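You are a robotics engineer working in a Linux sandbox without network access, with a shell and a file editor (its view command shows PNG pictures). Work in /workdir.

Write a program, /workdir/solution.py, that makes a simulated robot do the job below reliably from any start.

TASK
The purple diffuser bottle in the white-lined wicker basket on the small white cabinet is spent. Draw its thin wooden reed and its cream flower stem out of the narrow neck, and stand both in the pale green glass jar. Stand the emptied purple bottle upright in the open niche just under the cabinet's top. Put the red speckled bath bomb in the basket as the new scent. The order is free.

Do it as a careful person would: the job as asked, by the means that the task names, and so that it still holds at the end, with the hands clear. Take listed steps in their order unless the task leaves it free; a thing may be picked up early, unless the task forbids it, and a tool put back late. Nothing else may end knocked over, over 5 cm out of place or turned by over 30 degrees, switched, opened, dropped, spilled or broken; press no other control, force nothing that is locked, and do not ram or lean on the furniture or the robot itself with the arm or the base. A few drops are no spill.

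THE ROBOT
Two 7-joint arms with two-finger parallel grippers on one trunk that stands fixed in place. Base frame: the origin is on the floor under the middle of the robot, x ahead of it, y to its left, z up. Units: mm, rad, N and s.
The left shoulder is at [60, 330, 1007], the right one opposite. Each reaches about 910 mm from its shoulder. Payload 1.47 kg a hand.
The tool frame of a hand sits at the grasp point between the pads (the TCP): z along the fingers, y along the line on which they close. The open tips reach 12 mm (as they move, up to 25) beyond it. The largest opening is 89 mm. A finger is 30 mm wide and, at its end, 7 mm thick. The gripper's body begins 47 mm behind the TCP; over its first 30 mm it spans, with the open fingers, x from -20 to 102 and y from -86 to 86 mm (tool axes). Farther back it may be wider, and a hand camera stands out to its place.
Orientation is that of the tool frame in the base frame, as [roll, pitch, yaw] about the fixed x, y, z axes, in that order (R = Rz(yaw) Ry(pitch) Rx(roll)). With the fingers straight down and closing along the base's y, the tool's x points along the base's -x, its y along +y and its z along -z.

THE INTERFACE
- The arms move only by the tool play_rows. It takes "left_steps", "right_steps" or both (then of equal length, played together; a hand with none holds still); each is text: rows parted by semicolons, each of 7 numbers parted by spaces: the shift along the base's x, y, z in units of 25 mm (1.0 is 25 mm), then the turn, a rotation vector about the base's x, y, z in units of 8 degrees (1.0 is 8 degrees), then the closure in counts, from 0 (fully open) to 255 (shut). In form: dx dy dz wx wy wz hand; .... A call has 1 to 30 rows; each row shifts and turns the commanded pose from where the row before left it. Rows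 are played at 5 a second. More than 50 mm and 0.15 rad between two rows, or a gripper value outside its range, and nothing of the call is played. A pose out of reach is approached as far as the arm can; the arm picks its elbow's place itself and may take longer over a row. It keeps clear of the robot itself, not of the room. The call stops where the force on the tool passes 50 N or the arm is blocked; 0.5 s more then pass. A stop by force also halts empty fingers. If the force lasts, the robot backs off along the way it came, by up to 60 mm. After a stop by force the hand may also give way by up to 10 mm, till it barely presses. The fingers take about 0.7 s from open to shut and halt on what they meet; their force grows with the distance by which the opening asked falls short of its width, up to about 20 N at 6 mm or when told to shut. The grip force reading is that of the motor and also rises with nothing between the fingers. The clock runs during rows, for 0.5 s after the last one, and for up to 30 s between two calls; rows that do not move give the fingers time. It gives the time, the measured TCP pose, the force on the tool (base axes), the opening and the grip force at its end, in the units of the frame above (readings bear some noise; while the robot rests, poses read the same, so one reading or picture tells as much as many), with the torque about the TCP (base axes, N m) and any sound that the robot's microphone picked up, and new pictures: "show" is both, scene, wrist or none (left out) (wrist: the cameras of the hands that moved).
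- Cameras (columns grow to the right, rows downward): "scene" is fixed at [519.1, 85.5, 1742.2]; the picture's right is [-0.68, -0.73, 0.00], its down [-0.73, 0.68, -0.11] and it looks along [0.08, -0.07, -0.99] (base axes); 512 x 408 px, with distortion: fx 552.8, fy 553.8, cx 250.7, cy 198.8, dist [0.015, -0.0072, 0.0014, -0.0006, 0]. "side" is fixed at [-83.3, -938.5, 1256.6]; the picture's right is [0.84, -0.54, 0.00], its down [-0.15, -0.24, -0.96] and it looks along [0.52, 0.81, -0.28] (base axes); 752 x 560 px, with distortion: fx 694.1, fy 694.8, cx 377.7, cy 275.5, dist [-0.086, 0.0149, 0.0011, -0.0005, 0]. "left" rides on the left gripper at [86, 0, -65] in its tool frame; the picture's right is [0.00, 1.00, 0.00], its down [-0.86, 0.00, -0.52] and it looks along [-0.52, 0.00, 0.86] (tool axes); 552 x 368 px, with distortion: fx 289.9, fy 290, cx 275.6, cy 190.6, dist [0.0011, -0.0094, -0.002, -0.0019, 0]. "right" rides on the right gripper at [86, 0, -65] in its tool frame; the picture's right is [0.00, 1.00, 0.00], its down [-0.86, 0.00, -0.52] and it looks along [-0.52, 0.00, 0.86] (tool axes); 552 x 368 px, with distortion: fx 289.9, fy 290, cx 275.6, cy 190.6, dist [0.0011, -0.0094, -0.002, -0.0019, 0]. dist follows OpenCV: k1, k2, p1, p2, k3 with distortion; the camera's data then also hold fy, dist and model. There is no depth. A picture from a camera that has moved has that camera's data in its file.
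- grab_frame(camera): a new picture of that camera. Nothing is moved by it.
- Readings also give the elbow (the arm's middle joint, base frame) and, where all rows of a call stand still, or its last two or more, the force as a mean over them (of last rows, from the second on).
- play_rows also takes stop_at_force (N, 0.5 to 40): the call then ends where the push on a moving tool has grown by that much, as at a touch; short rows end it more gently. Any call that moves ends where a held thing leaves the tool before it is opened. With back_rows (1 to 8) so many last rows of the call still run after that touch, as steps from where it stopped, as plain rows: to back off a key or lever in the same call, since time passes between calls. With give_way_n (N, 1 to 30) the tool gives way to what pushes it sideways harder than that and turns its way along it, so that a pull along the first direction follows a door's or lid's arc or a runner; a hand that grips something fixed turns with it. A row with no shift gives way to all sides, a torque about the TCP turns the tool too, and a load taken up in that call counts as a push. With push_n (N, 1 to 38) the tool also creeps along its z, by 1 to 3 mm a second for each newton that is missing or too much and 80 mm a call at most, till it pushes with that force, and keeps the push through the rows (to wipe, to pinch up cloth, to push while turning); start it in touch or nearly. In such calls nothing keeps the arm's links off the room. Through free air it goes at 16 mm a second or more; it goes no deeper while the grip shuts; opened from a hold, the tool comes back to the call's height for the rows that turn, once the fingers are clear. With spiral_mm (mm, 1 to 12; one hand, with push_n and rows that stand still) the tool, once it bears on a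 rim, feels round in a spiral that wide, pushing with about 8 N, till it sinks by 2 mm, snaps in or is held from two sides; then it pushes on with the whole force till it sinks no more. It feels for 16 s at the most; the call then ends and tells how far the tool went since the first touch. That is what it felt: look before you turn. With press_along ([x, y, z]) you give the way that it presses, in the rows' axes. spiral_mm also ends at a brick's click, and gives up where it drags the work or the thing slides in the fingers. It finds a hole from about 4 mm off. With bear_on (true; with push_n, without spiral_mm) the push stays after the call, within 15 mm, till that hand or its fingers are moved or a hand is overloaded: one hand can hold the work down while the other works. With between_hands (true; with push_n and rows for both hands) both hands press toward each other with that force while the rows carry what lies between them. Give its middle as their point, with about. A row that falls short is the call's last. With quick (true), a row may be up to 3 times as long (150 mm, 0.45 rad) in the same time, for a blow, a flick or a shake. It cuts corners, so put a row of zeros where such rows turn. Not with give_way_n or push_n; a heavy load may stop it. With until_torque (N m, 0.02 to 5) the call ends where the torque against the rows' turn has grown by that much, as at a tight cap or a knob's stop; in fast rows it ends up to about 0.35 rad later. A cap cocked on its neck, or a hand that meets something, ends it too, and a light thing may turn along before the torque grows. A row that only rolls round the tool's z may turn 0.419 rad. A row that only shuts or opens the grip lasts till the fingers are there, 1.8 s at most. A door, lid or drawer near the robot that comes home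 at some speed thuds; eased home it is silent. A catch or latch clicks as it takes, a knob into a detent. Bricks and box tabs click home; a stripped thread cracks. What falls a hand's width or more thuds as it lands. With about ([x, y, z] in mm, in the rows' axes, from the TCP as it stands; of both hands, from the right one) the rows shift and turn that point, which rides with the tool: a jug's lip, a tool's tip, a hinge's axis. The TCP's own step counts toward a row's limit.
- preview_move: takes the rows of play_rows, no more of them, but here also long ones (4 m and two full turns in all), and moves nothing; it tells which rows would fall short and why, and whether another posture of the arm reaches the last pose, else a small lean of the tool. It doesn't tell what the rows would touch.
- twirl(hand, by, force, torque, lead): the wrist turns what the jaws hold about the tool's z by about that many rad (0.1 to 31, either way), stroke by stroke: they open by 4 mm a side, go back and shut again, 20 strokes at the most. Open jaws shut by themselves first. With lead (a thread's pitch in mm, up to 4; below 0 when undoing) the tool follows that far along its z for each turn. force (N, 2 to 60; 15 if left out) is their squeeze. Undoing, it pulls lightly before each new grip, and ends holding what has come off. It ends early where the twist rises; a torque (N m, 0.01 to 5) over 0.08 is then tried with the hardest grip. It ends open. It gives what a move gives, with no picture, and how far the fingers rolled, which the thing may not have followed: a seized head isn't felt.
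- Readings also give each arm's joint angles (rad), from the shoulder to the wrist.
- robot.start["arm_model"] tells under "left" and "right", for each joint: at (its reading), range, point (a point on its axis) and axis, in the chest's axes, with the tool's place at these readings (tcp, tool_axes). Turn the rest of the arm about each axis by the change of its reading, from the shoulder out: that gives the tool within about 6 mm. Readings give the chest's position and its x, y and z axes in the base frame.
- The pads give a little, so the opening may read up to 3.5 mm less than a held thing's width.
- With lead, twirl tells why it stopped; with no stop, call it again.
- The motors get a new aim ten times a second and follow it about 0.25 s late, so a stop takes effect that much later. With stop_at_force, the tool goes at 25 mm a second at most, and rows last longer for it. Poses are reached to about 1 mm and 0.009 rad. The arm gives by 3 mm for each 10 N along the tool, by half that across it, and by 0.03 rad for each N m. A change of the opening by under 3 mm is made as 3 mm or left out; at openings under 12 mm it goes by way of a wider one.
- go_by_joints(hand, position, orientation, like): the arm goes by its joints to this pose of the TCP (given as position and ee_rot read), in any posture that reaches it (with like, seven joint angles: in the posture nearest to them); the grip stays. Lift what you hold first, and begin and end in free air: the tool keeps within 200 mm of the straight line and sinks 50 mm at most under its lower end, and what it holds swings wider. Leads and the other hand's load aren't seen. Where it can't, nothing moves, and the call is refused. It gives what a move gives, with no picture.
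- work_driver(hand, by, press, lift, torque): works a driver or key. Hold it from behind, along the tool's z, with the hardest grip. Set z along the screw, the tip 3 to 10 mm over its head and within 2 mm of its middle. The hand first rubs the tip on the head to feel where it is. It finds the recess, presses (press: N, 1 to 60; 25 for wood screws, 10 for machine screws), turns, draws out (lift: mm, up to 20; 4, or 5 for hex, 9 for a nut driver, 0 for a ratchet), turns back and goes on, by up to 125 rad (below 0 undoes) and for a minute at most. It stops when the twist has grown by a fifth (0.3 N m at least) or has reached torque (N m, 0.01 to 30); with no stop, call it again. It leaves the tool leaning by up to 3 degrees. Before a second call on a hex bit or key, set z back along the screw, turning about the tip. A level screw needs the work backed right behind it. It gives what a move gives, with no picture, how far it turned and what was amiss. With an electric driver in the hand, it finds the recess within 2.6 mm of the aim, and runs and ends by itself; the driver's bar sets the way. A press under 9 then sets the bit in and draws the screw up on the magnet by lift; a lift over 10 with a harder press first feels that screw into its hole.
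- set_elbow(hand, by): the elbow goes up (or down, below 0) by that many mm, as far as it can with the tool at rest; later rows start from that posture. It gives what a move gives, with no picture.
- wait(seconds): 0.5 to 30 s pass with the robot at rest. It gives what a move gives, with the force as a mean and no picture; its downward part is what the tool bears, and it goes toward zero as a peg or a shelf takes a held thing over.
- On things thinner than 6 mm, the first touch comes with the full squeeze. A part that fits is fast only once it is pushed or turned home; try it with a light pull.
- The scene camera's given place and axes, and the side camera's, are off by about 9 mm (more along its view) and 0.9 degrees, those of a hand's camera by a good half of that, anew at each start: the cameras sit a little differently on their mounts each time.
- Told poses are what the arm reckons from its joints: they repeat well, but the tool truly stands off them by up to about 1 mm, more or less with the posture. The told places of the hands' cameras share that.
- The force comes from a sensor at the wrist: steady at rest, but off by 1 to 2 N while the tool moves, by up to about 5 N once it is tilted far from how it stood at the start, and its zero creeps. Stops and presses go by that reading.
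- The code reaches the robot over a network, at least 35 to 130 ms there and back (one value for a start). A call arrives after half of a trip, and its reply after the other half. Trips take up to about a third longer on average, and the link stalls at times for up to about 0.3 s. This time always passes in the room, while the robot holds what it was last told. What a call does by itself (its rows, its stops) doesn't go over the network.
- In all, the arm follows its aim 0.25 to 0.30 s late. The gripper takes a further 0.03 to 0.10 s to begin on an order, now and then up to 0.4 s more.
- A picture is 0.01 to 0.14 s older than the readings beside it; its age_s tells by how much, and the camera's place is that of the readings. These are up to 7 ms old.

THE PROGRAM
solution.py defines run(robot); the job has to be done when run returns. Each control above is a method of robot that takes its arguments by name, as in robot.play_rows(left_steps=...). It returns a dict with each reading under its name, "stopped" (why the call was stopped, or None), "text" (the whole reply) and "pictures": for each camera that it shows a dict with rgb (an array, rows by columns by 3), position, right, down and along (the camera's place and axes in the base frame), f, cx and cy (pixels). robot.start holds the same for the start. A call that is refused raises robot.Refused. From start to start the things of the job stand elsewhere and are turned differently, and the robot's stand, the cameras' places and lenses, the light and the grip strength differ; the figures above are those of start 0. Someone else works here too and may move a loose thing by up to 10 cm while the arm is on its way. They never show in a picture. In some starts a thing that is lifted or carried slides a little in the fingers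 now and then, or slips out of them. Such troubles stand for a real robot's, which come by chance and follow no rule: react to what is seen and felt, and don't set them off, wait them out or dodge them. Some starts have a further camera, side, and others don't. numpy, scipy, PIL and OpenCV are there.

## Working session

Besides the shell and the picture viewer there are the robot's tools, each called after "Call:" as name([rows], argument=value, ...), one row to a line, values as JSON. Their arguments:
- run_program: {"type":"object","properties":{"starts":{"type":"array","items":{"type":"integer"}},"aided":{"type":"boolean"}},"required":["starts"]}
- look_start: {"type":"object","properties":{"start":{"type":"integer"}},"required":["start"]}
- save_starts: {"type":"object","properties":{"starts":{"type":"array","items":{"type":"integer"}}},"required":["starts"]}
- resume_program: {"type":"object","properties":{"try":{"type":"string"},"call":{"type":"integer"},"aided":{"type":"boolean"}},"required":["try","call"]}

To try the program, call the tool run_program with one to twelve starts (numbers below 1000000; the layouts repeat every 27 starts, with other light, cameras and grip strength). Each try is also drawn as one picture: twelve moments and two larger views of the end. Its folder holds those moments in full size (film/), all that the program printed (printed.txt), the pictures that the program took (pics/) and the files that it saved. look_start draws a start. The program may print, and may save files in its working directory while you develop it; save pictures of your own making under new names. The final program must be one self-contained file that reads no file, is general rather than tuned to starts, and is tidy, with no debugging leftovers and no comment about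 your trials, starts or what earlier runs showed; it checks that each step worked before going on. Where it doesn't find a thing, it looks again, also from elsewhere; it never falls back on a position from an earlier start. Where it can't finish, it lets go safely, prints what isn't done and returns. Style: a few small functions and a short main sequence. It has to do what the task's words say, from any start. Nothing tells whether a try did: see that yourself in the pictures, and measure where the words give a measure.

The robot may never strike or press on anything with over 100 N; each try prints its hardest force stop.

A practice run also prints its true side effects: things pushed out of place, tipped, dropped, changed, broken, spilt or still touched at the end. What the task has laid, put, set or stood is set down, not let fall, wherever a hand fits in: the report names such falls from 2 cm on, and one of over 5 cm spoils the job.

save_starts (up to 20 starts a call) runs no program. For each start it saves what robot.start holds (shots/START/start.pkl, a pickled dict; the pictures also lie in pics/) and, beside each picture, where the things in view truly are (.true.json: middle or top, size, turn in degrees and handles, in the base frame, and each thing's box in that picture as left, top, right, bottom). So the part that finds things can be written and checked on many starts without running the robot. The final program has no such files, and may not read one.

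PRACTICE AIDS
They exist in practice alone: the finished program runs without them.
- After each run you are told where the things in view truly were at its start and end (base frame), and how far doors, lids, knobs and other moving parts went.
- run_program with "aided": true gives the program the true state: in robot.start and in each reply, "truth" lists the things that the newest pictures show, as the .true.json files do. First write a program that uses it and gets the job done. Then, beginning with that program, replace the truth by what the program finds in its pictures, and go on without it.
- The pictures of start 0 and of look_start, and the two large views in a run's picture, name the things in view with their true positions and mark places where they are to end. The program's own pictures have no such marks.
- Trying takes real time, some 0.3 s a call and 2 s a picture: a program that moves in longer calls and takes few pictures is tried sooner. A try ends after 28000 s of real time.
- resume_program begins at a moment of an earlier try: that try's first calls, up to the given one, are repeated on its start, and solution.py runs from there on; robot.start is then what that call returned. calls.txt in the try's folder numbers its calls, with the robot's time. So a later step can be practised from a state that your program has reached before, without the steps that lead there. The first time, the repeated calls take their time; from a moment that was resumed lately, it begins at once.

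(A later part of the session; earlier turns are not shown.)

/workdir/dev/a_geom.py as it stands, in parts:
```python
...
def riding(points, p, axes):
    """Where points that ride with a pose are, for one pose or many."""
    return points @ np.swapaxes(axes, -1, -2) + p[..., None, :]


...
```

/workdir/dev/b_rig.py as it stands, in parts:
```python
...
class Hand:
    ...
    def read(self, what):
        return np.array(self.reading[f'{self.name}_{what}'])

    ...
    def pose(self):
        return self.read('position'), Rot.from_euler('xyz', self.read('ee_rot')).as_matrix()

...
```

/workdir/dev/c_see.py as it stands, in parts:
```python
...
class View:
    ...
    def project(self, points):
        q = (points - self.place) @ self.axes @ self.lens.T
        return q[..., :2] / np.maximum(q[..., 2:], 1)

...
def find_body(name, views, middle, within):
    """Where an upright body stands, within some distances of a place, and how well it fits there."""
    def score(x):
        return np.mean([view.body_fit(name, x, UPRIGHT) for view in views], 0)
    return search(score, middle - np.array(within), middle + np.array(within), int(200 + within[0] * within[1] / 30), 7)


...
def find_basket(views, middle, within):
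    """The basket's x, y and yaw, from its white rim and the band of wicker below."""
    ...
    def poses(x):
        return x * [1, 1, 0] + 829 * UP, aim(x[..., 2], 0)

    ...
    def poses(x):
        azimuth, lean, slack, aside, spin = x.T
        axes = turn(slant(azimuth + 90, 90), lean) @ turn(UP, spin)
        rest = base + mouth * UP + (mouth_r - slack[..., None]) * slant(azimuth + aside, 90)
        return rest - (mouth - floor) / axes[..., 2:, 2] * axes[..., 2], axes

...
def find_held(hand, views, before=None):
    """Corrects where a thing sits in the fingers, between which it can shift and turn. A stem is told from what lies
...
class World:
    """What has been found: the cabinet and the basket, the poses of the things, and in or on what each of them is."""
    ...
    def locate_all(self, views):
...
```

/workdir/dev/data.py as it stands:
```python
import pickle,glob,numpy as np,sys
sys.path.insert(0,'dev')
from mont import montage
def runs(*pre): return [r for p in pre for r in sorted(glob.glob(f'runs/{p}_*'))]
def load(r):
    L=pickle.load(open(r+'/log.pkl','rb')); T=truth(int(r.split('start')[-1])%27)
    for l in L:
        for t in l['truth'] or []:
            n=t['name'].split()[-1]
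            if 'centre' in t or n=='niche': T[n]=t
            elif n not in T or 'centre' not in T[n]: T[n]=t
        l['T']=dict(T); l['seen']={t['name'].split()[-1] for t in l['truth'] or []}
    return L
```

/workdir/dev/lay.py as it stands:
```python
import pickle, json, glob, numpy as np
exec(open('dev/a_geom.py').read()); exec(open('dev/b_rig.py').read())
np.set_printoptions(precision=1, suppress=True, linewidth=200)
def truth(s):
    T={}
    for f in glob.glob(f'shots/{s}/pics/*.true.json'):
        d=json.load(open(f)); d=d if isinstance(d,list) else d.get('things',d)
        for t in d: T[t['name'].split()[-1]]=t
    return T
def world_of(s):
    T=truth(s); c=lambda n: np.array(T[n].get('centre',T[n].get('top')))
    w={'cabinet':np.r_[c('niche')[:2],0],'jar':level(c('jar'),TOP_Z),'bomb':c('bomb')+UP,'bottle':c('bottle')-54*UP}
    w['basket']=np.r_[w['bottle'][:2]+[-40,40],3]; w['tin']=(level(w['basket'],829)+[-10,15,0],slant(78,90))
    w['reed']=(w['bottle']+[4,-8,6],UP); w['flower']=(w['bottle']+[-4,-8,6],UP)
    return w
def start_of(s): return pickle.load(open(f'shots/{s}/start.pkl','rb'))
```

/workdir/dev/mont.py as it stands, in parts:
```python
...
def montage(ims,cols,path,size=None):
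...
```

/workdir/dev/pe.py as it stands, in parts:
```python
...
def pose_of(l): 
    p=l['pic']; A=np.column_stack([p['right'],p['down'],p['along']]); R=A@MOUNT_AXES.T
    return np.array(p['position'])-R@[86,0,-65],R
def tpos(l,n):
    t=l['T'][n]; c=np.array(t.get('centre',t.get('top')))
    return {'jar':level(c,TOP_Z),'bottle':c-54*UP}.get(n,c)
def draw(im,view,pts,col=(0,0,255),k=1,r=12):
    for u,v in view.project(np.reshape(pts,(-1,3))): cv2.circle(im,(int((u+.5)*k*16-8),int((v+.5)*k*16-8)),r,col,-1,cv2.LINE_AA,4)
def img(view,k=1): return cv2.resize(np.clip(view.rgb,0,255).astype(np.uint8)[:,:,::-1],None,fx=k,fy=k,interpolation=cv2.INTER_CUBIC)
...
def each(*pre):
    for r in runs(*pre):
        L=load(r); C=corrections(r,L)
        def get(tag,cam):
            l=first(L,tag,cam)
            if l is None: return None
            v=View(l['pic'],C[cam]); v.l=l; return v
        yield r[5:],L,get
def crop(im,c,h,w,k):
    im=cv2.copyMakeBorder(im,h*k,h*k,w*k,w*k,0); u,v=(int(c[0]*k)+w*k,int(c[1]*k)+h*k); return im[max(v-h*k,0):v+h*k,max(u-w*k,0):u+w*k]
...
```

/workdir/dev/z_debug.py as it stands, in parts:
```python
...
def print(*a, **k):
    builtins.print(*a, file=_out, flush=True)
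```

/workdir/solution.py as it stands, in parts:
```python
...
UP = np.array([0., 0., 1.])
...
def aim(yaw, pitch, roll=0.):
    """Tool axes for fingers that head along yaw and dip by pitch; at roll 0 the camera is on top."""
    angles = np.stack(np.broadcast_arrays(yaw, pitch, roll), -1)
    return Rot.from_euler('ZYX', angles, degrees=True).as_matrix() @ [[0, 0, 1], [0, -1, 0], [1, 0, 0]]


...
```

View /workdir/v/m.jpg

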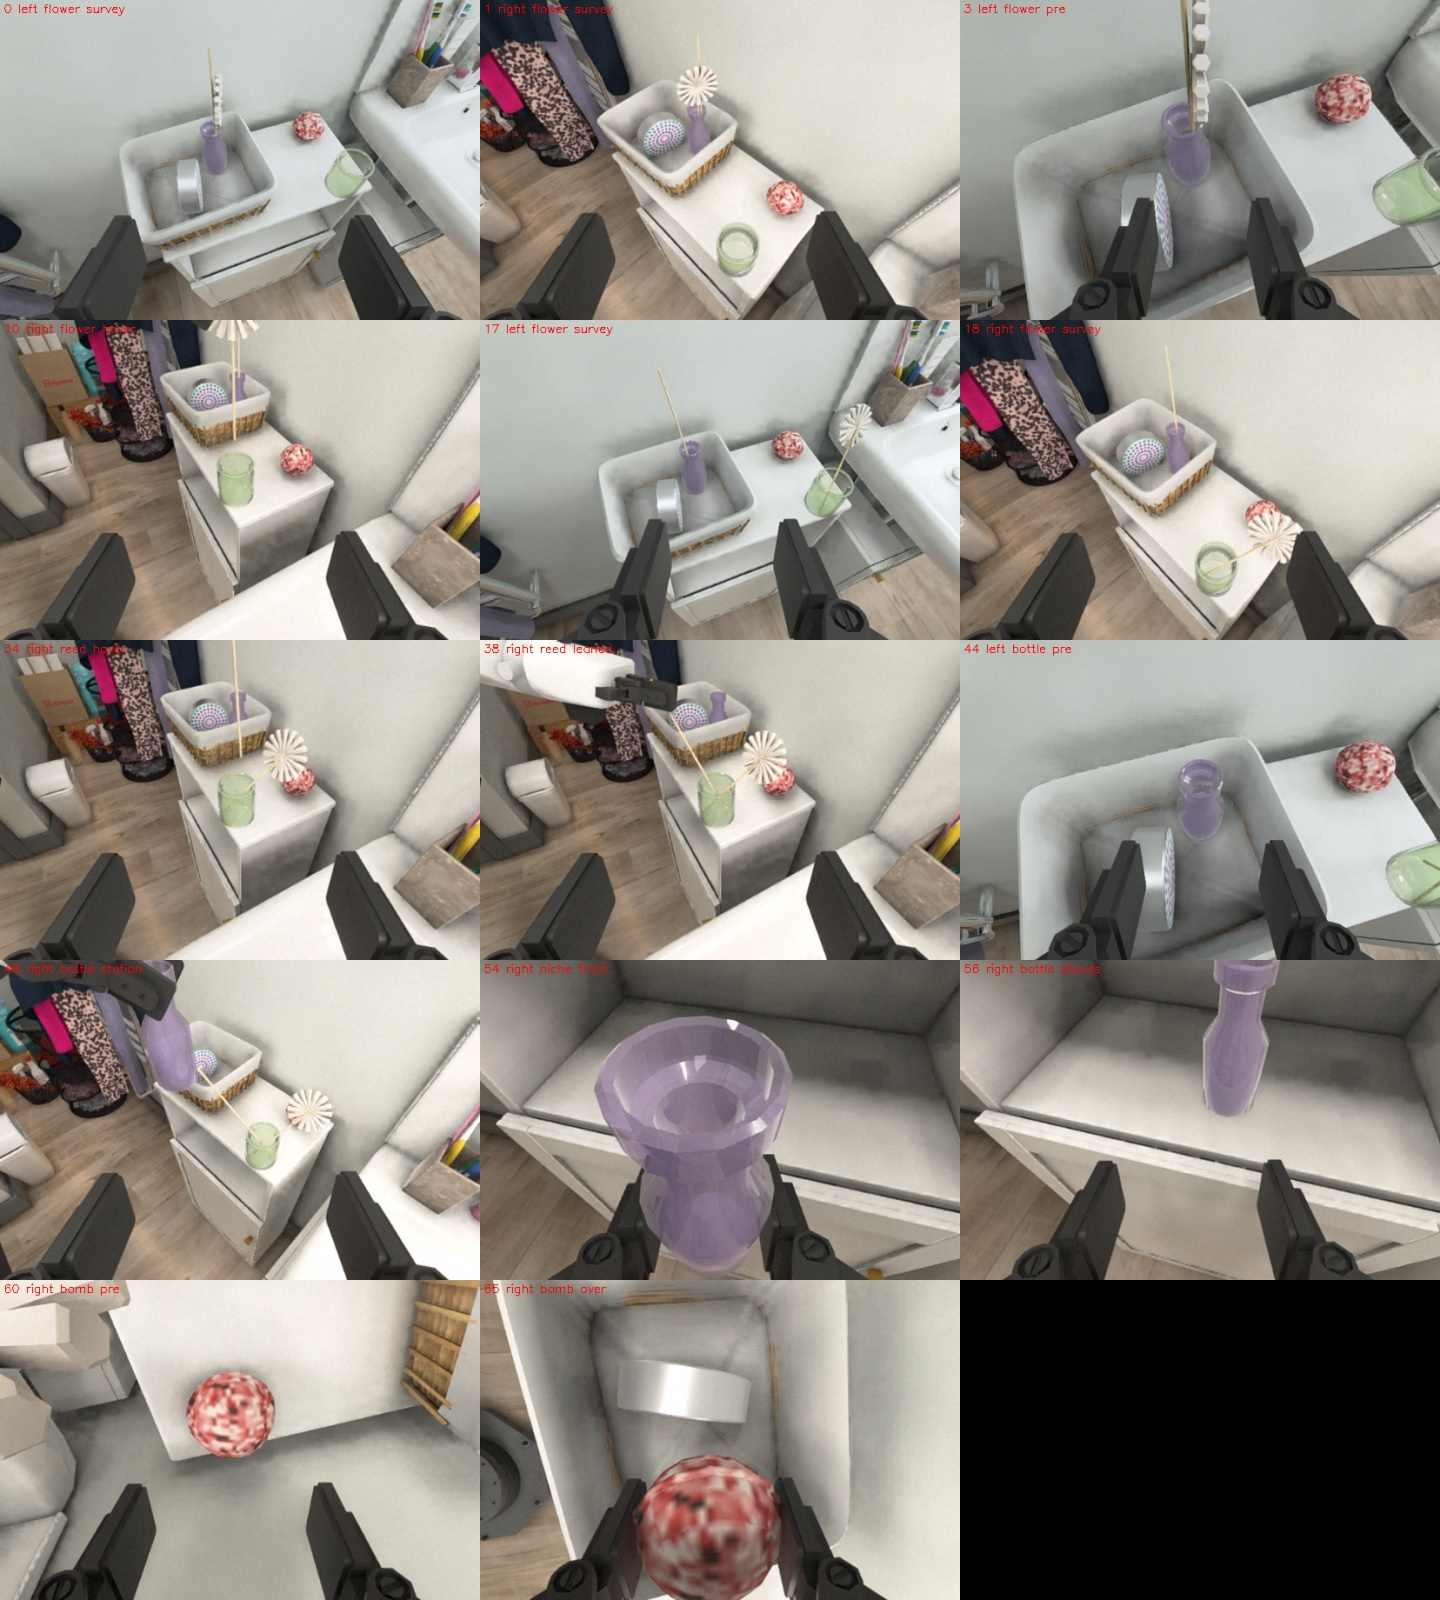

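```bash
cd /workdir; cat > /tmp/t1.py <<'E'
exec(open('dev/pe.py').read())
import time
def stem_mid(n,pose):
    p,A=pose
    return p+A@(np.array([0,0,115.5]) if n=='reed' else np.array([0,-5,96]))
for r,L,get in each('008'):
    W=World()
    for tag in ('flower survey','reed survey','bottle survey','bomb survey'):
        V=[get(tag,'left'),get(tag,'right')]
        if None in V: continue
        t=time.time()
        if tag=='bomb survey': W.places['bottle']='niche'
        try: W.locate_all(V)
        except Trouble as e: print(r,tag,'TROUBLE',e); continue
        l=V[1].l; out=[]
        for n in ('jar','bomb','bottle','tin','reed','flower'):
            if W.places[n] in (None,'niche'): out.append(f'{n}:{W.places[n]}'); continue
            p,A=W.poses[n]
            e={'tin':p+14*A[:,2],'reed':stem_mid(n,(p,A)),'flower':stem_mid(n,(p,A))}.get(n,p)-tpos(l,n)
            out.append(f'{n}:{W.places[n][:3]}{e.round().astype(int)}')
        print(r[4:],tag[:6],'%.1fs'%(time.time()-t),'cab',(W.cabinet-np.r_[tpos(l,'niche')[:2],0]).round(),'bas',(W.basket-np.r_[tpos(l,'basket')[:2],3]).round(),*out)
E
python3 /tmp/t1.py
```

```text
start1 flower 1.8s cab [-0. -1. -0.] bas [-2.  1.  1.] jar:top[0 2 0] bomb:top[-1  3  1] bottle:bas[0 2 0] tin:bas[-3  0  0] reed:bot[-4  1  0] flower:bot[0 0 0]
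start1 reed s 1.4s cab [-0. -1. -0.] bas [-2.  0.  1.] jar:top[1 2 0] bomb:top[0 3 1] bottle:bas[-1  3  0] tin:bas[-4  1  0] reed:bot[-4  2  0] flower:jar[3 1 1]
start1 bottle 1.3s cab [-0. -1. -0.] bas [-2.  1.  1.] jar:top[1 2 0] bomb:top[1 4 1] bottle:bas[-1  3  0] tin:bas[-4  1  0] reed:jar[ 2 -1 11] flower:jar[-1 -2  7]
start1 bomb s 0.8s cab [-0. -1. -0.] bas [-2.  1.  1.] jar:top[1 2 0] bomb:top[0 4 1] bottle:niche tin:bas[-3  1  0] reed:jar[-2  8  3] flower:jar[6 0 0]
start15 flower 1.9s cab [-4. -8. -0.] bas [-1.  0.  1.] jar:top[-1  3  0] bomb:top[-2  2  1] bottle:bas[-2  1  0] tin:bas[-3  5  0] reed:bot[-8 -1  0] flower:bot[-4  0  0]
start15 reed s 1.4s cab [-4. -8. -0.] bas [-1.  1.  0.] jar:top[0 2 0] bomb:top[-1  2  1] bottle:bas[-2  2  0] tin:bas[-3  5  0] reed:bot[-6 -1  0] flower:jar[2 5 4]
start15 bottle 1.1s cab [-4. -8. -0.] bas [-2.  1.  1.] jar:top[-1  4  0] bomb:top[-2  3  1] bottle:bas[-2  2  0] tin:bas[-3  7  0] reed:jar[-1  7 -2] flower:jar[-2 -3  5]
start15 bomb s 0.8s cab [-4. -8. -0.] bas [-1.  0.  1.] jar:top[0 3 0] bomb:top[-2  2  1] bottle:niche tin:bas[-3  5  0] reed:jar[-1  6 -2] flower:jar[ 7 -2  8]
start2 flower 1.8s cab [-0. -1. -1.] bas [-0.  4. -0.] jar:top[-1  2  0] bomb:top[-2  2  1] bottle:bas[0 1 0] tin:bas[-1  4  0] reed:bot[-6  0  0] flower:bot[-3  0  0]
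start2 reed s 1.5s cab [-0. -1. -1.] bas [0. 4. 0.] jar:top[0 3 0] bomb:top[-2  3  1] bottle:bas[0 2 0] tin:bas[-1  4  0] reed:bot[-3  0  0] flower:jar[ 0  1 -1]
start2 bottle 1.0s cab [-0. -1. -1.] bas [ 0.  1. -1.] jar:top[0 1 0] bomb:top[-2  2  1] bottle:bas[0 1 0] tin:bas[-1  1  0] reed:jar[ 1  0 -1] flower:jar[-2  1  3]
start2 bomb s 1.0s cab [-0. -1. -1.] bas [-0.  3.  0.] jar:top[0 2 0] bomb:top[-3  3  1] bottle:niche tin:bas[-2  3  0] reed:jar[ 2  2 -1] flower:jar[-1  4  0]
start23 flower 1.8s cab [1. 1. 0.] bas [-0.  4.  0.] jar:top[1 3 0] bomb:top[0 4 1] bottle:bas[0 2 0] tin:bas[-34  57   0] reed:bot[-5 -1  0] flower:bot[-2 -2  0]
start23 reed s 1.2s cab [1. 1. 0.] bas [  8. -44.   6.] jar:bas[-3  1  5] bomb:top[-1  5  1] bottle:bas[-1  3  0] tin:bas[-1  4  0] reed:bot[-2  1  0] flower:jar[ 2 -5  7]
start23 bottle 1.3s cab [1. 1. 0.] bas [  7. -32.  10.] jar:bas[-2  2  5] bomb:top[-1  5  1] bottle:bas[0 2 0] tin:bas[0 4 0] reed:jar[-2 -8  5] flower:jar[ 3 -2  6]
start23 bomb s 1.0s cab [1. 1. 0.] bas [  8. -33.  10.] jar:top[1 2 0] bomb:top[1 3 1] bottle:niche tin:bas[  -1 -110    0] reed:jar[ 2 -9  0] flower:jar[2 0 1]
start4 flower 1.7s cab [ 1. -2. -0.] bas [-0.  2.  0.] jar:top[0 0 0] bomb:top[0 1 1] bottle:bas[-1 -1  0] tin:bas[0 3 0] reed:bot[-7 -3  0] flower:bot[-2 -4  0]
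start4 reed s 1.4s cab [ 1. -2. -0.] bas [-0.  1.  0.] jar:top[1 0 0] bomb:top[0 1 1] bottle:bas[-1  0  0] tin:bas[0 3 0] reed:bot[-4 -3  0] flower:jar[7 2 3]
start4 bottle 1.3s cab [ 1. -2. -0.] bas [-0.  2.  1.] jar:top[0 0 0] bomb:top[0 1 1] bottle:bas[-1 -1  0] tin:bas[1 3 0] reed:jar[ 0 -6  2] flower:jar[ 0 -5  2]
start4 bomb s 1.2s cab [ 1. -2. -0.] bas [-1.  1.  0.] jar:top[0 0 0] bomb:top[-1  1  1] bottle:niche tin:bas[0 2 0] reed:jar[ 0 -8  2] flower:jar[-2 -7  2]
start5 flower 1.7s cab [-1. -9. -0.] bas [-0.  1.  0.] jar:top[-2  1  0] bomb:top[-1  1  1] bottle:bas[-2  1  0] tin:bas[-3  3  0] reed:bot[-7 -1  0] flower:bot[ 0 -1  0]
start5 reed s 1.5s cab [-1. -9. -0.] bas [-1.  1.  1.] jar:top[ 7 -3  0] bomb:top[-1  1  1] bottle:bas[-2  1  0] tin:bas[-3  3  0] reed:bot[-6 -1 -1] flower:jar[ 5  0 -2]
start5 bottle 1.4s cab [-1. -9. -0.] bas [-1.  1.  2.] jar:top[3 0 0] bomb:top[-1  1  1] bottle:bas[-1  2  0] tin:bas[-3  3  0] reed:jar[ 4 -2 -4] flower:jar[4 5 2]
start5 bomb s 1.0s cab [-1. -9. -0.] bas [1. 1. 1.] jar:top[2 0 0] bomb:top[1 1 1] bottle:niche tin:bas[0 3 0] reed:jar[ 4 -1 -4] flower:jar[4 4 2]
```

```bash
cd /workdir; cat > /tmp/t2.py <<'E'
exec(open('dev/pe.py').read())
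ims=[]
for r,L,get in each('008'):
    if not r.endswith('start23'): continue
    for tag in ('flower survey','reed survey','bottle survey'):
        V=[get(tag,'left'),get(tag,'right')]
        tb=np.r_[tpos(V[1].l,'basket')[:2],3]
        for vs,nm in ((V,'both'),(V[:1],'l'),(V[1:],'r')):
            a=find_basket(vs,tb,np.array([12,12,8])); b=find_basket(vs,tb,np.array([100,100,25]))
            print(tag,nm,(a[0]-tb).round(),round(a[1],2),(b[0]-tb).round(),round(b[1],2))
        for v in V:
            print('  over',(v.l['pic']['rgb'].min(2)>240).mean().round(2), (v.l['pic']['rgb'].max(2)>250).mean().round(2))
            im=np.ascontiguousarray(v.l['pic']['rgb'][:,:,::-1]); ims.append(im)
montage(ims[:4],2,'v/m.jpg')
E
python3 /tmp/t2.py
```

```text
flower survey both [-0.  4.  0.] 0.96 [-0.  4.  0.] 0.96
flower survey l [ 1.  5. -1.] 0.75 [  3. -38.  -0.] 0.76
flower survey r [-1.  4.  1.] 1.21 [-1.  4.  0.] 1.21
  over 0.09 0.07
  over 0.45 0.48
reed survey both [-1.  3.  8.] 1.1 [-1.  3.  9.] 1.11
reed survey l [ 1. -2.  8.] 0.82 [ 1. -2.  9.] 0.83
reed survey r [-2.  2.  8.] 1.44 [-2.  2.  9.] 1.46
  over 0.0 0.0
  over 0.02 0.0
bottle survey both [-0. -1.  8.] 1.1 [-0. -1.  9.] 1.12
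bottle survey l [ 0. -2.  8.] 0.85 [ 0. -2.  9.] 0.87
bottle survey r [-1.  2.  8.] 1.46 [-2.  2.  9.] 1.48
  over 0.0 0.0
  over 0.07 0.06
```

View /workdir/v/m.jpg

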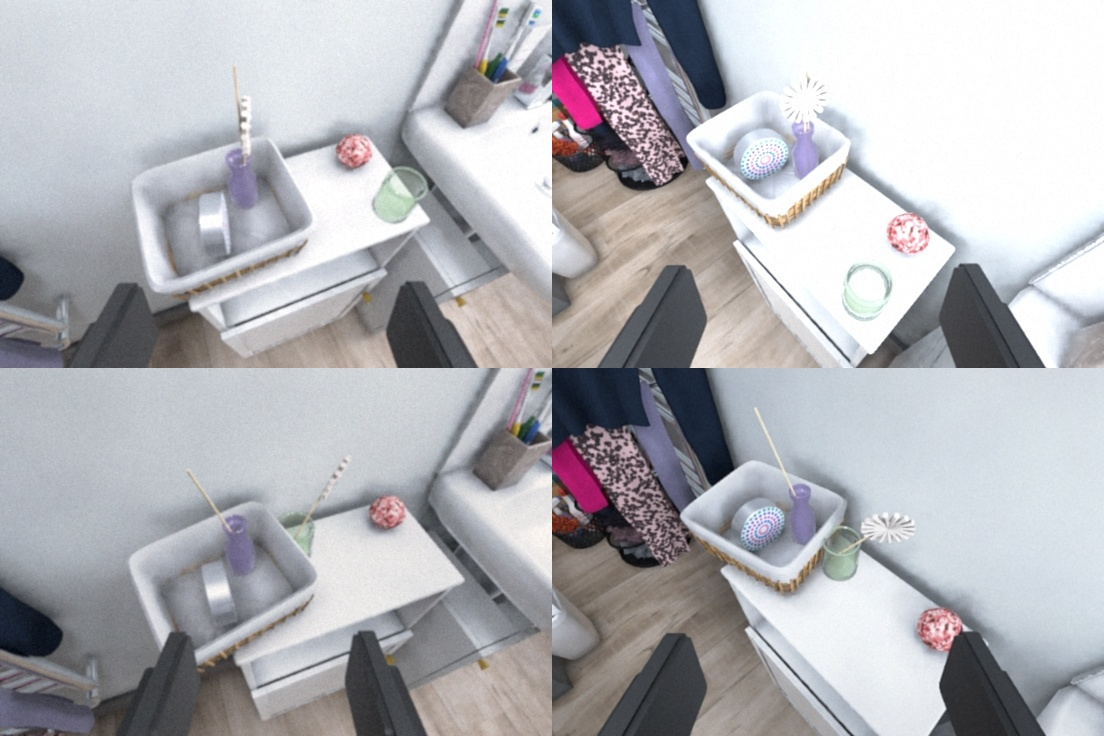

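```bash
cd /workdir; grep '!!' runs/008_start23/trace.txt | cut -c1-220 | head -40; cat runs/008_start23/printed.txt | tail -20
```

```text
   !! posture right -3.12 None None
   !! posture left -65.76 None None
  !! t35 move: flower [821. 109. 889.] -> [821. 111. 889.] yaw -20.0 tilt 2 z [793.0, 985.0]
  !! t38 move: reed [829. 112. 908.] -> [820. 133. 905.] yaw 25.0 tilt 14 z [793.0, 1018.0]
  !! t38 move: flower [821. 111. 889.] -> [ 820.  118. 1018.] yaw -20.0 tilt 4 z [920.0, 1116.0] inhand [-33.1  -1.5  63.9]->[-40.1  -1.2  65.5]
  !! t44 move: flower [ 820.  118. 1018.] -> [723. -97. 991.] yaw -33.0 tilt 6 z [892.0, 1090.0] inhand [-40.7  -0.2  66.3]->[-44.6  -1.6  65.4]
  !! t50 move: flower [721. -99. 961.] -> [700. -91. 875.] yaw -33.0 tilt 22 z [773.0, 976.0] inhand [-45.1  -2.   65.5]->[-44.2  -1.9  60.9]
  !! TROUBLE the left hand did not arrive: out of reach
  !! t53 move: flower [700. -91. 875.] -> [701. -92. 866.] yaw -52.0 tilt 34 z [769.0, 962.0]
   !! posture left -60.0 None None
  !! t78 move: reed [820. 133. 905.] -> [825. 198. 904.] yaw 34.0 tilt 16 z [793.0, 1016.0]
  !! t78 move: jar [729. -98. 820.] -> [832.  96. 820.] yaw 38.0 tilt None z None
  !! t78 move: bottle [825. 120. 841.] -> [833. 186. 841.] yaw -10.0 tilt 0 z [787.0, 895.0]
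  !! t78 move: tin [775. 175. 829.] -> [775. 232. 829.] yaw -3.0 tilt 0 z [787.0, 871.0]
  !! t78 move: basket [785. 160. 826.] -> [788. 220. 826.] yaw 12.0 tilt 0 z [782.0, 870.0]
   !! posture right -1.62 None None
   !! posture left -0.95 None None
  !! t92 move: flower [839.  67. 873.] -> [837.  67. 866.] yaw -42.0 tilt 34 z [768.0, 964.0]
   !! posture left -33.54 None None
  !! t121 move: jar [832.  96. 820.] -> [834.  92. 820.] yaw 37.0 tilt None z None
  !! t121 move: flower [837.  67. 866.] -> [855.  71. 867.] yaw 6.0 tilt 32 z [776.0, 959.0]
  !! t122 move: reed [800.  79. 892.] -> [797.  79. 883.] yaw 57.0 tilt 34 z [786.0, 980.0]
  !! t122 move: flower [855.  71. 867.] -> [854.  69. 867.] yaw 9.0 tilt 32 z [776.0, 957.0]
   !! posture right -33.9 None None
  !! via rest
   !! posture right -33.6 None None
  !! no posture
   !! posture right -30.55 None None
  !! via rest
   !! posture right -30.23 None None
  !! refused it found no way there; nothing moved
  !! no posture
   !! posture right -13.19 None None
   !! posture right -6.13 None None
  !! t217 move: bomb [796. -70. 898.] -> [ 702.  135. 1028.] yaw 77.0 tilt 9 z [995.0, 1061.0] inhand [-0.6  0.  12.8]->[-3.1  0.6 13. ]
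  !! TEXT t221 stops so far: 1, the hardest at 58 N
  !! TEXT t221 stopped in row 6 (right hand): the force on the tool passed its limit at 58 N (the readings are from after the stop); the commanded pose is now the measured one
  !! t221 move: basket [788. 220. 826.] -> [802. 231. 826.] yaw 9.0 tilt None z None
  !! t221 move: tin [775. 232. 829.] -> [790. 243. 829.] yaw 0.0 tilt 0 z [787.0, 871.0]
  !! TROUBLE the right hand did not arrive: stopped in row 6 (right hand): the force on the tool passed its limit at 58 N (the readings are from after the stop); the commanded pose is now the measured one
```

```bash
cd /workdir; grep -n "def unfold" -A12 dev/old_b_rig.py; python3 - <<'E'
exec(open('dev/pe.py').read())
ims=[]
for r,L,get in each('008'):
    if r[-2:] in ('t4','15'):
        for tag,cam in (('flower hover','left'),('reed hover','left'),('bottle station','left')):
            ims.append(img(get(tag,cam)))
montage(ims,3,'v/m.jpg',(420,280))
print(L[0]['read'].keys(), L[0]['pic'].keys())
E
```

```text
200:    def unfold(self, y):
201-        """From the start pose, turns the camera to the front and takes up the rest pose."""
202-        p, axes = np.array([370., y, 1170.]), self.pose[1]
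203-        way = -np.sign(self.read('joint angles')[6] * self.arm.chain(self.read('joint angles')[None])[3][0, 6, 2])
204-        self.move((p, axes))
205-        self.move(*[(p, turn(UP, way * a) @ axes) for a in (90., 180.)], angle=.14)
dict_keys([]) dict_keys(['position', 'right', 'down', 'along', 'f', 'cx', 'cy', 'fy', 'dist', 'model', 'age_s', 'rgb'])
```

View /workdir/v/m.jpg

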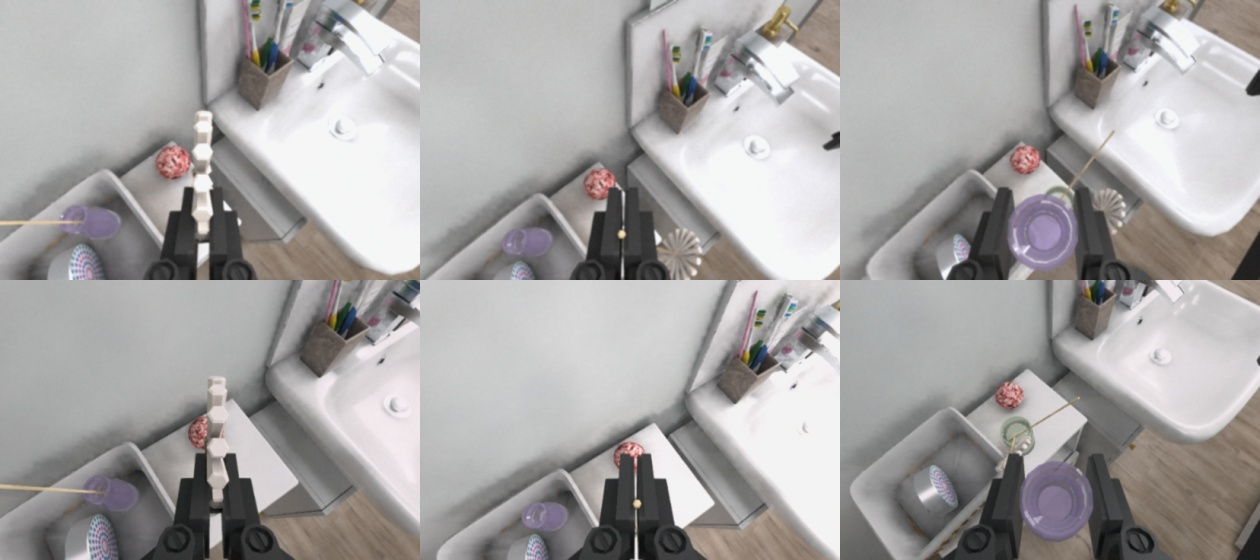

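```bash
cd /workdir; cat > /tmp/t3.py <<'E'
exec(open('dev/pe.py').read())
import time
class H: name='left'
ims=[]
def stem_mid(n,pose):
    p,A=pose
    return p+A@{'reed':np.array([0,0,115.5]),'flower':np.array([0,-5,96]),'bottle':np.array([0,0,54]),'bomb':np.zeros(3)}[n]
for r,L,get in each('008'):
    for n in ('flower','reed','bottle'):
        tag=n+(' station' if n=='bottle' else ' hover')
        l,v,bg=get(tag,'left'),get(tag,'right'),get(n+' bg','right')
        if l is None: continue
        h=H(); h.thing=n; h.pose=pose_of(l.l); A=aim(0,35)
        off={'flower':np.array([34,5,-160.]),'reed':np.array([0,0,-208.])+8*A[:,2],'bottle':-101*UP+8*A[:,2]}[n]
        h.hold=(A.T@off,A.T); h0=h.hold
        W=lambda hold:(h.pose[0]+h.pose[1]@hold[0],h.pose[1]@hold[1])
        t=time.time()
        try: find_held(h,[v],bg)
        except Trouble as e: print(r,tag,e); continue
        T=v.l['T'][n]; c=np.array(T['centre'])
        print(r[4:],tag,'%.1fs'%(time.time()-t),'nominal err',(stem_mid(n,W(h0))-c).round(),'fit err',(stem_mid(n,W(h.hold))-c).round(),'tilt %.0f -> %.0f / %s'%(np.degrees(np.arccos(W(h0)[1][2,2])),np.degrees(np.arccos(W(h.hold)[1][2,2])),T['tilt']))
        im=img(v,2); draw(im,v,riding(BODY[n],*W(h0)),(255,0,0),2,20); draw(im,v,riding(BODY[n],*W(h.hold)),(0,0,255),2,20)
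        ims.append(crop(im,v.project(c),110,60,2))
montage(ims,9,'v/m.jpg',(168,308))
E
python3 /tmp/t3.py
```

```text
start1 flower hover 0.1s nominal err [ 5.  8. -0.] fit err [  2.  11. -10.] tilt nan -> 1 / 1
start1 reed hover 0.1s nominal err [-1.  1. -1.] fit err [-2.  2. -4.] tilt nan -> 3 / 3
start1 bottle station 0.1s nominal err [ 0.  1. -1.] fit err [-2.  2. -6.] tilt 0 -> 1 / 0
start15 flower hover 0.1s nominal err [-1. -1.  1.] fit err [-2.  0. -1.] tilt nan -> 1 / 0
start15 reed hover 0.1s nominal err [-1. -1.  1.] fit err [-2. -0.  1.] tilt nan -> 1 / 2
start15 bottle station 0.1s nominal err [ 0. -0.  1.] fit err [-1.  1. -3.] tilt 1 -> 0 / 0
start2 flower hover 0.1s nominal err [-1.  1.  1.] fit err [-1.  0. -1.] tilt nan -> 1 / 0
start2 reed hover 0.1s nominal err [ 0.  1. -1.] fit err [-0.  1. -6.] tilt 0 -> 4 / 4
start2 bottle station 0.1s nominal err [0. 0. 0.] fit err [-1.  2. -3.] tilt nan -> nan / 1
start23 flower hover 0.1s nominal err [ 3. -5. 10.] fit err [-2. -1.  2.] tilt 1 -> 7 / 6
start23 reed hover 0.1s nominal err [-0. -0. -1.] fit err [-2.  0.  2.] tilt 1 -> 0 / 0
start23 bottle station 0.1s nominal err [ 1. -1.  1.] fit err [-1.  0. -3.] tilt nan -> 1 / 1
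start4 flower hover 0.1s nominal err [-0. -2. -0.] fit err [-2. -1.  8.] tilt nan -> nan / 0
start4 reed hover 0.1s nominal err [-0.  0. -1.] fit err [-2.  1.  4.] tilt nan -> 3 / 2
start4 bottle station 0.1s nominal err [ 0. -1. -0.] fit err [-1.  0. -3.] tilt nan -> 2 / 1
start5 flower hover 0.1s nominal err [ 0. -3.  4.] fit err [-4.  0.  6.] tilt nan -> 2 / 2
start5 reed hover 0.1s nominal err [-0. -0.  0.] fit err [-3.  2.  1.] tilt nan -> 2 / 2
start5 bottle station 0.1s nominal err [ 0. -0.  0.] fit err [-1.  1. -6.] tilt nan -> 0 / 0/tmp/t3.py:21: RuntimeWarning: invalid value encountered in arccos
  print(r[4:],tag,'%.1fs'%(time.time()-t),'nominal err',(stem_mid(n,W(h0))-c).round(),'fit err',(stem_mid(n,W(h.hold))-c).round(),'tilt %.0f -> %.0f / %s'%(np.degrees(np.arccos(W(h0)[1][2,2])),np.degrees(np.arccos(W(h.hold)[1][2,2])),T['tilt']))
```

View /workdir/v/m.jpg

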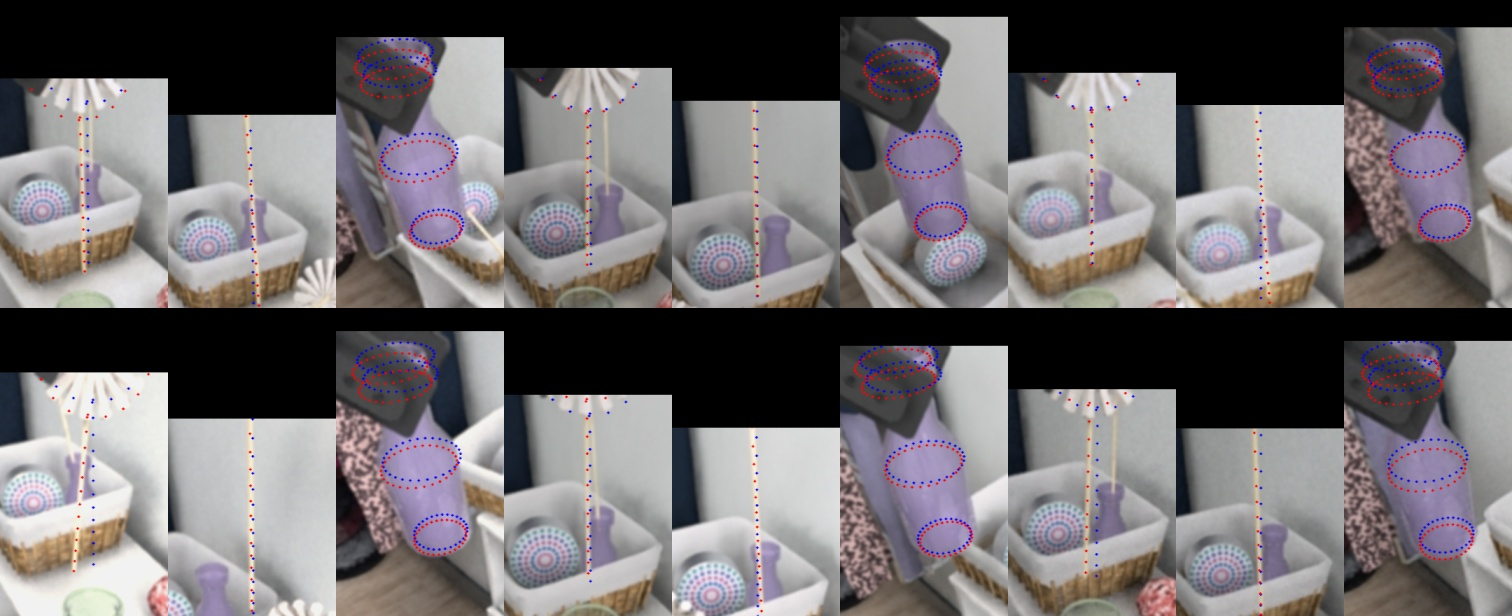

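```bash
cd /workdir; cat > /tmp/t4.py <<'E'
exec(open('dev/pe.py').read())
class H: name='right'
for r,L,get in each('008'):
    out=[]
    for tag,cams,n in (('flower bg','r','jar'),('flower hover','r','jar'),('flower leaned','r','jar'),('reed bg','r','jar'),('reed hover','r','jar'),('reed leaned','r','jar'),('bottle pre','l','bottle'),('bomb pre','r','bomb'),('bottle stands','r','bottle'),('bomb in','r','bomb')):
        V=[get(tag,{'r':'right','l':'left'}[c]) for c in cams]
        if None in V: continue
        t=tpos(V[0].l,n); p,f=find_body(n,V,t,[25,25,0]); out.append(f'{tag[:4]}.{tag.split()[1][:3]} {(p-t)[:2].round().astype(int)} {f:.2f}')
    print(r[4:],*out,sep=' | ')
    for tag,n in (('niche front','bottle'),('bottle down','bottle'),('bomb lifted','bomb'),('bomb high','bomb'),('bomb over','bomb')):
        v=get(tag,'right')
        if v is None: continue
        h=H(); h.thing=n; h.pose=pose_of(v.l); A=aim(0,22)
        h.hold=(A.T@(-33*UP+3*A[:,2]),A.T) if n=='bottle' else (np.array([0,0,8.]),np.eye(3))
        true=h.pose[1].T@(np.array(v.l['T'][n]['centre'])-h.pose[0]); h0=h.hold
        try: find_held(h,[v])
        except Trouble as e: print('   ',tag,e); continue
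        mid=lambda hold: hold[0]+(hold[1]@(54*UP) if n=='bottle' else 0)
        print('    ',tag,'true',true.round(),'nominal',mid(h0).round(),'fit',mid(h.hold).round(),'tilt',v.l['T'][n].get('tilt'),np.degrees(np.arccos(min(1,(h.pose[1]@h.hold[1])[2,2]))).round() if n=='bottle' else '')
E
python3 /tmp/t4.py
```

```text
start1 | flow.bg [-4  0] 0.97 | flow.hov [-3  1] 0.96 | reed.bg [-4  1] 0.85 | reed.hov [-3  1] 0.87 | reed.lea [-4  1] 0.80 | bott.pre [1 1] 0.65 | bomb.pre [-2 -1] 0.83 | bott.sta [1 1] 0.39 | bomb.in [-1  1] 0.81
     niche front true [20.  0. -4.] nominal [19.  0. -5.] fit [20.  0. -0.] tilt 0 2.0
     bottle down true [20. -0. -4.] nominal [19.  0. -5.] fit [19.  0.  2.] tilt 0 4.0
     bomb lifted true [-0. -0.  4.] nominal [0. 0. 8.] fit [-1.  0. 10.] tilt 1 
     bomb high true [ 1. -0.  5.] nominal [0. 0. 8.] fit [-1.  0. 10.] tilt 50 
     bomb over true [1. 0. 5.] nominal [0. 0. 8.] fit [-1.  0. 10.] tilt 25 
start15 | flow.bg [-4  2] 0.67 | flow.hov [-4  2] 0.64 | flow.lea [-4  2] 0.61 | reed.bg [-4  2] 0.60 | reed.hov [-4  2] 0.60 | reed.lea [-3  1] 0.52 | bott.pre [ 2 -1] 0.71 | bomb.pre [-1  0] 0.83 | bomb.in [-1  2] 0.72
     bomb lifted true [ 0. -1. 12.] nominal [0. 0. 8.] fit [-2.  0. 17.] tilt 1 
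     bomb high true [-0.  0. 12.] nominal [0. 0. 8.] fit [-2.  0. 16.] tilt 52 
     bomb over true [-1. -0. 11.] nominal [0. 0. 8.] fit [-3.  0. 16.] tilt 14 
start2 | flow.bg [-2  2] 0.90 | flow.hov [-2  3] 0.87 | flow.lea [-2  3] 0.82 | reed.bg [-2  2] 0.79 | reed.hov [-2  2] 0.80 | reed.lea [-2  2] 0.78 | bott.pre [0 1] 0.65 | bomb.pre [1 1] 0.88 | bott.sta [1 1] 0.65 | bomb.in [1 1] 0.79
     niche front true [19.  1. -4.] nominal [19.  0. -5.] fit [11.  0. 21.] tilt 1 21.0
     bottle down true [18.  1. -4.] nominal [19.  0. -5.] fit [12.  0. 20.] tilt 0 21.0
     bomb lifted true [0. 0. 9.] nominal [0. 0. 8.] fit [-1.  0. 13.] tilt 0 
     bomb high true [-1. -0.  9.] nominal [0. 0. 8.] fit [ 1.  0. 12.] tilt 25 
     bomb over true [-1.  0. 10.] nominal [0. 0. 8.] fit [ 1.  0. 12.] tilt 11 
start23 | flow.bg [-1  2] 0.96 | flow.hov [0 3] 0.96 | flow.lea [0 3] 0.47 | reed.bg [-1  4] 0.60 | reed.hov [-1  4] 0.60 | reed.lea [1 4] 0.54 | bott.pre [0 0] 0.67 | bomb.pre [0 1] 0.73 | bott.sta [-2  1] 0.47
     niche front true [18.  0. -4.] nominal [19.  0. -5.] fit [19.  0.  1.] tilt 0 4.0
     bottle down true [18. -0. -4.] nominal [19.  0. -5.] fit [19.  0.  1.] tilt 0 4.0
     bomb lifted true [-1.  0. 13.] nominal [0. 0. 8.] fit [-1.  0. 17.] tilt 1 
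     bomb high true [-3.  1. 13.] nominal [0. 0. 8.] fit [-12.   0.  30.] tilt 9 
     bomb over true [-3.  0. 12.] nominal [0. 0. 8.] fit [-9.  0. 26.] tilt 25 
start4 | flow.bg [0 1] 0.58 | flow.hov [0 2] 0.58 | flow.lea [0 2] 0.54 | reed.bg [1 2] 0.54 | reed.hov [0 2] 0.54 | reed.lea [0 1] 0.53 | bott.pre [ 0 -1] 0.68 | bomb.pre [0 1] 0.83 | bott.sta [1 1] 0.39 | bomb.in [-1  0] 0.85
     niche front true [18.  1. -4.] nominal [19.  0. -5.] fit [19.  0. -2.] tilt 0 1.0
     bottle down true [18.  1. -4.] nominal [19.  0. -5.] fit [19.  0.  0.] tilt 0 1.0
     bomb lifted true [-1. -0. 10.] nominal [0. 0. 8.] fit [-10.   0.  24.] tilt 0 
     bomb high true [-2.  0. 10.] nominal [0. 0. 8.] fit [-12.   0.  28.] tilt 13 
     bomb over true [-3.  1. 12.] nominal [0. 0. 8.] fit [-12.   0.  28.] tilt 52 
start5 | flow.bg [-4  1] 0.89 | flow.hov [-4  2] 0.88 | flow.lea [-4  2] 0.80 | reed.bg [-4  2] 0.80 | reed.hov [-4  2] 0.77 | reed.lea [-4  2] 0.72 | bott.pre [ 2 -1] 0.68 | bomb.pre [0 1] 0.85 | bott.sta [2 1] 0.36 | bomb.in [-2  2] 0.86
     niche front true [19. -1. -5.] nominal [19.  0. -5.] fit [13.  0. 27.] tilt 1 20.0
     bottle down true [18. -0. -5.] nominal [19.  0. -5.] fit [16.  0.  9.] tilt 0 5.0
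     bomb lifted true [-0. -0. 11.] nominal [0. 0. 8.] fit [-0.  0. 15.] tilt 0 
     bomb high true [-1.  0. 11.] nominal [0. 0. 8.] fit [-0.  0. 15.] tilt 24 
     bomb over true [-0.  0. 11.] nominal [0. 0. 8.] fit [-0.  0. 15.] tilt 22 
```

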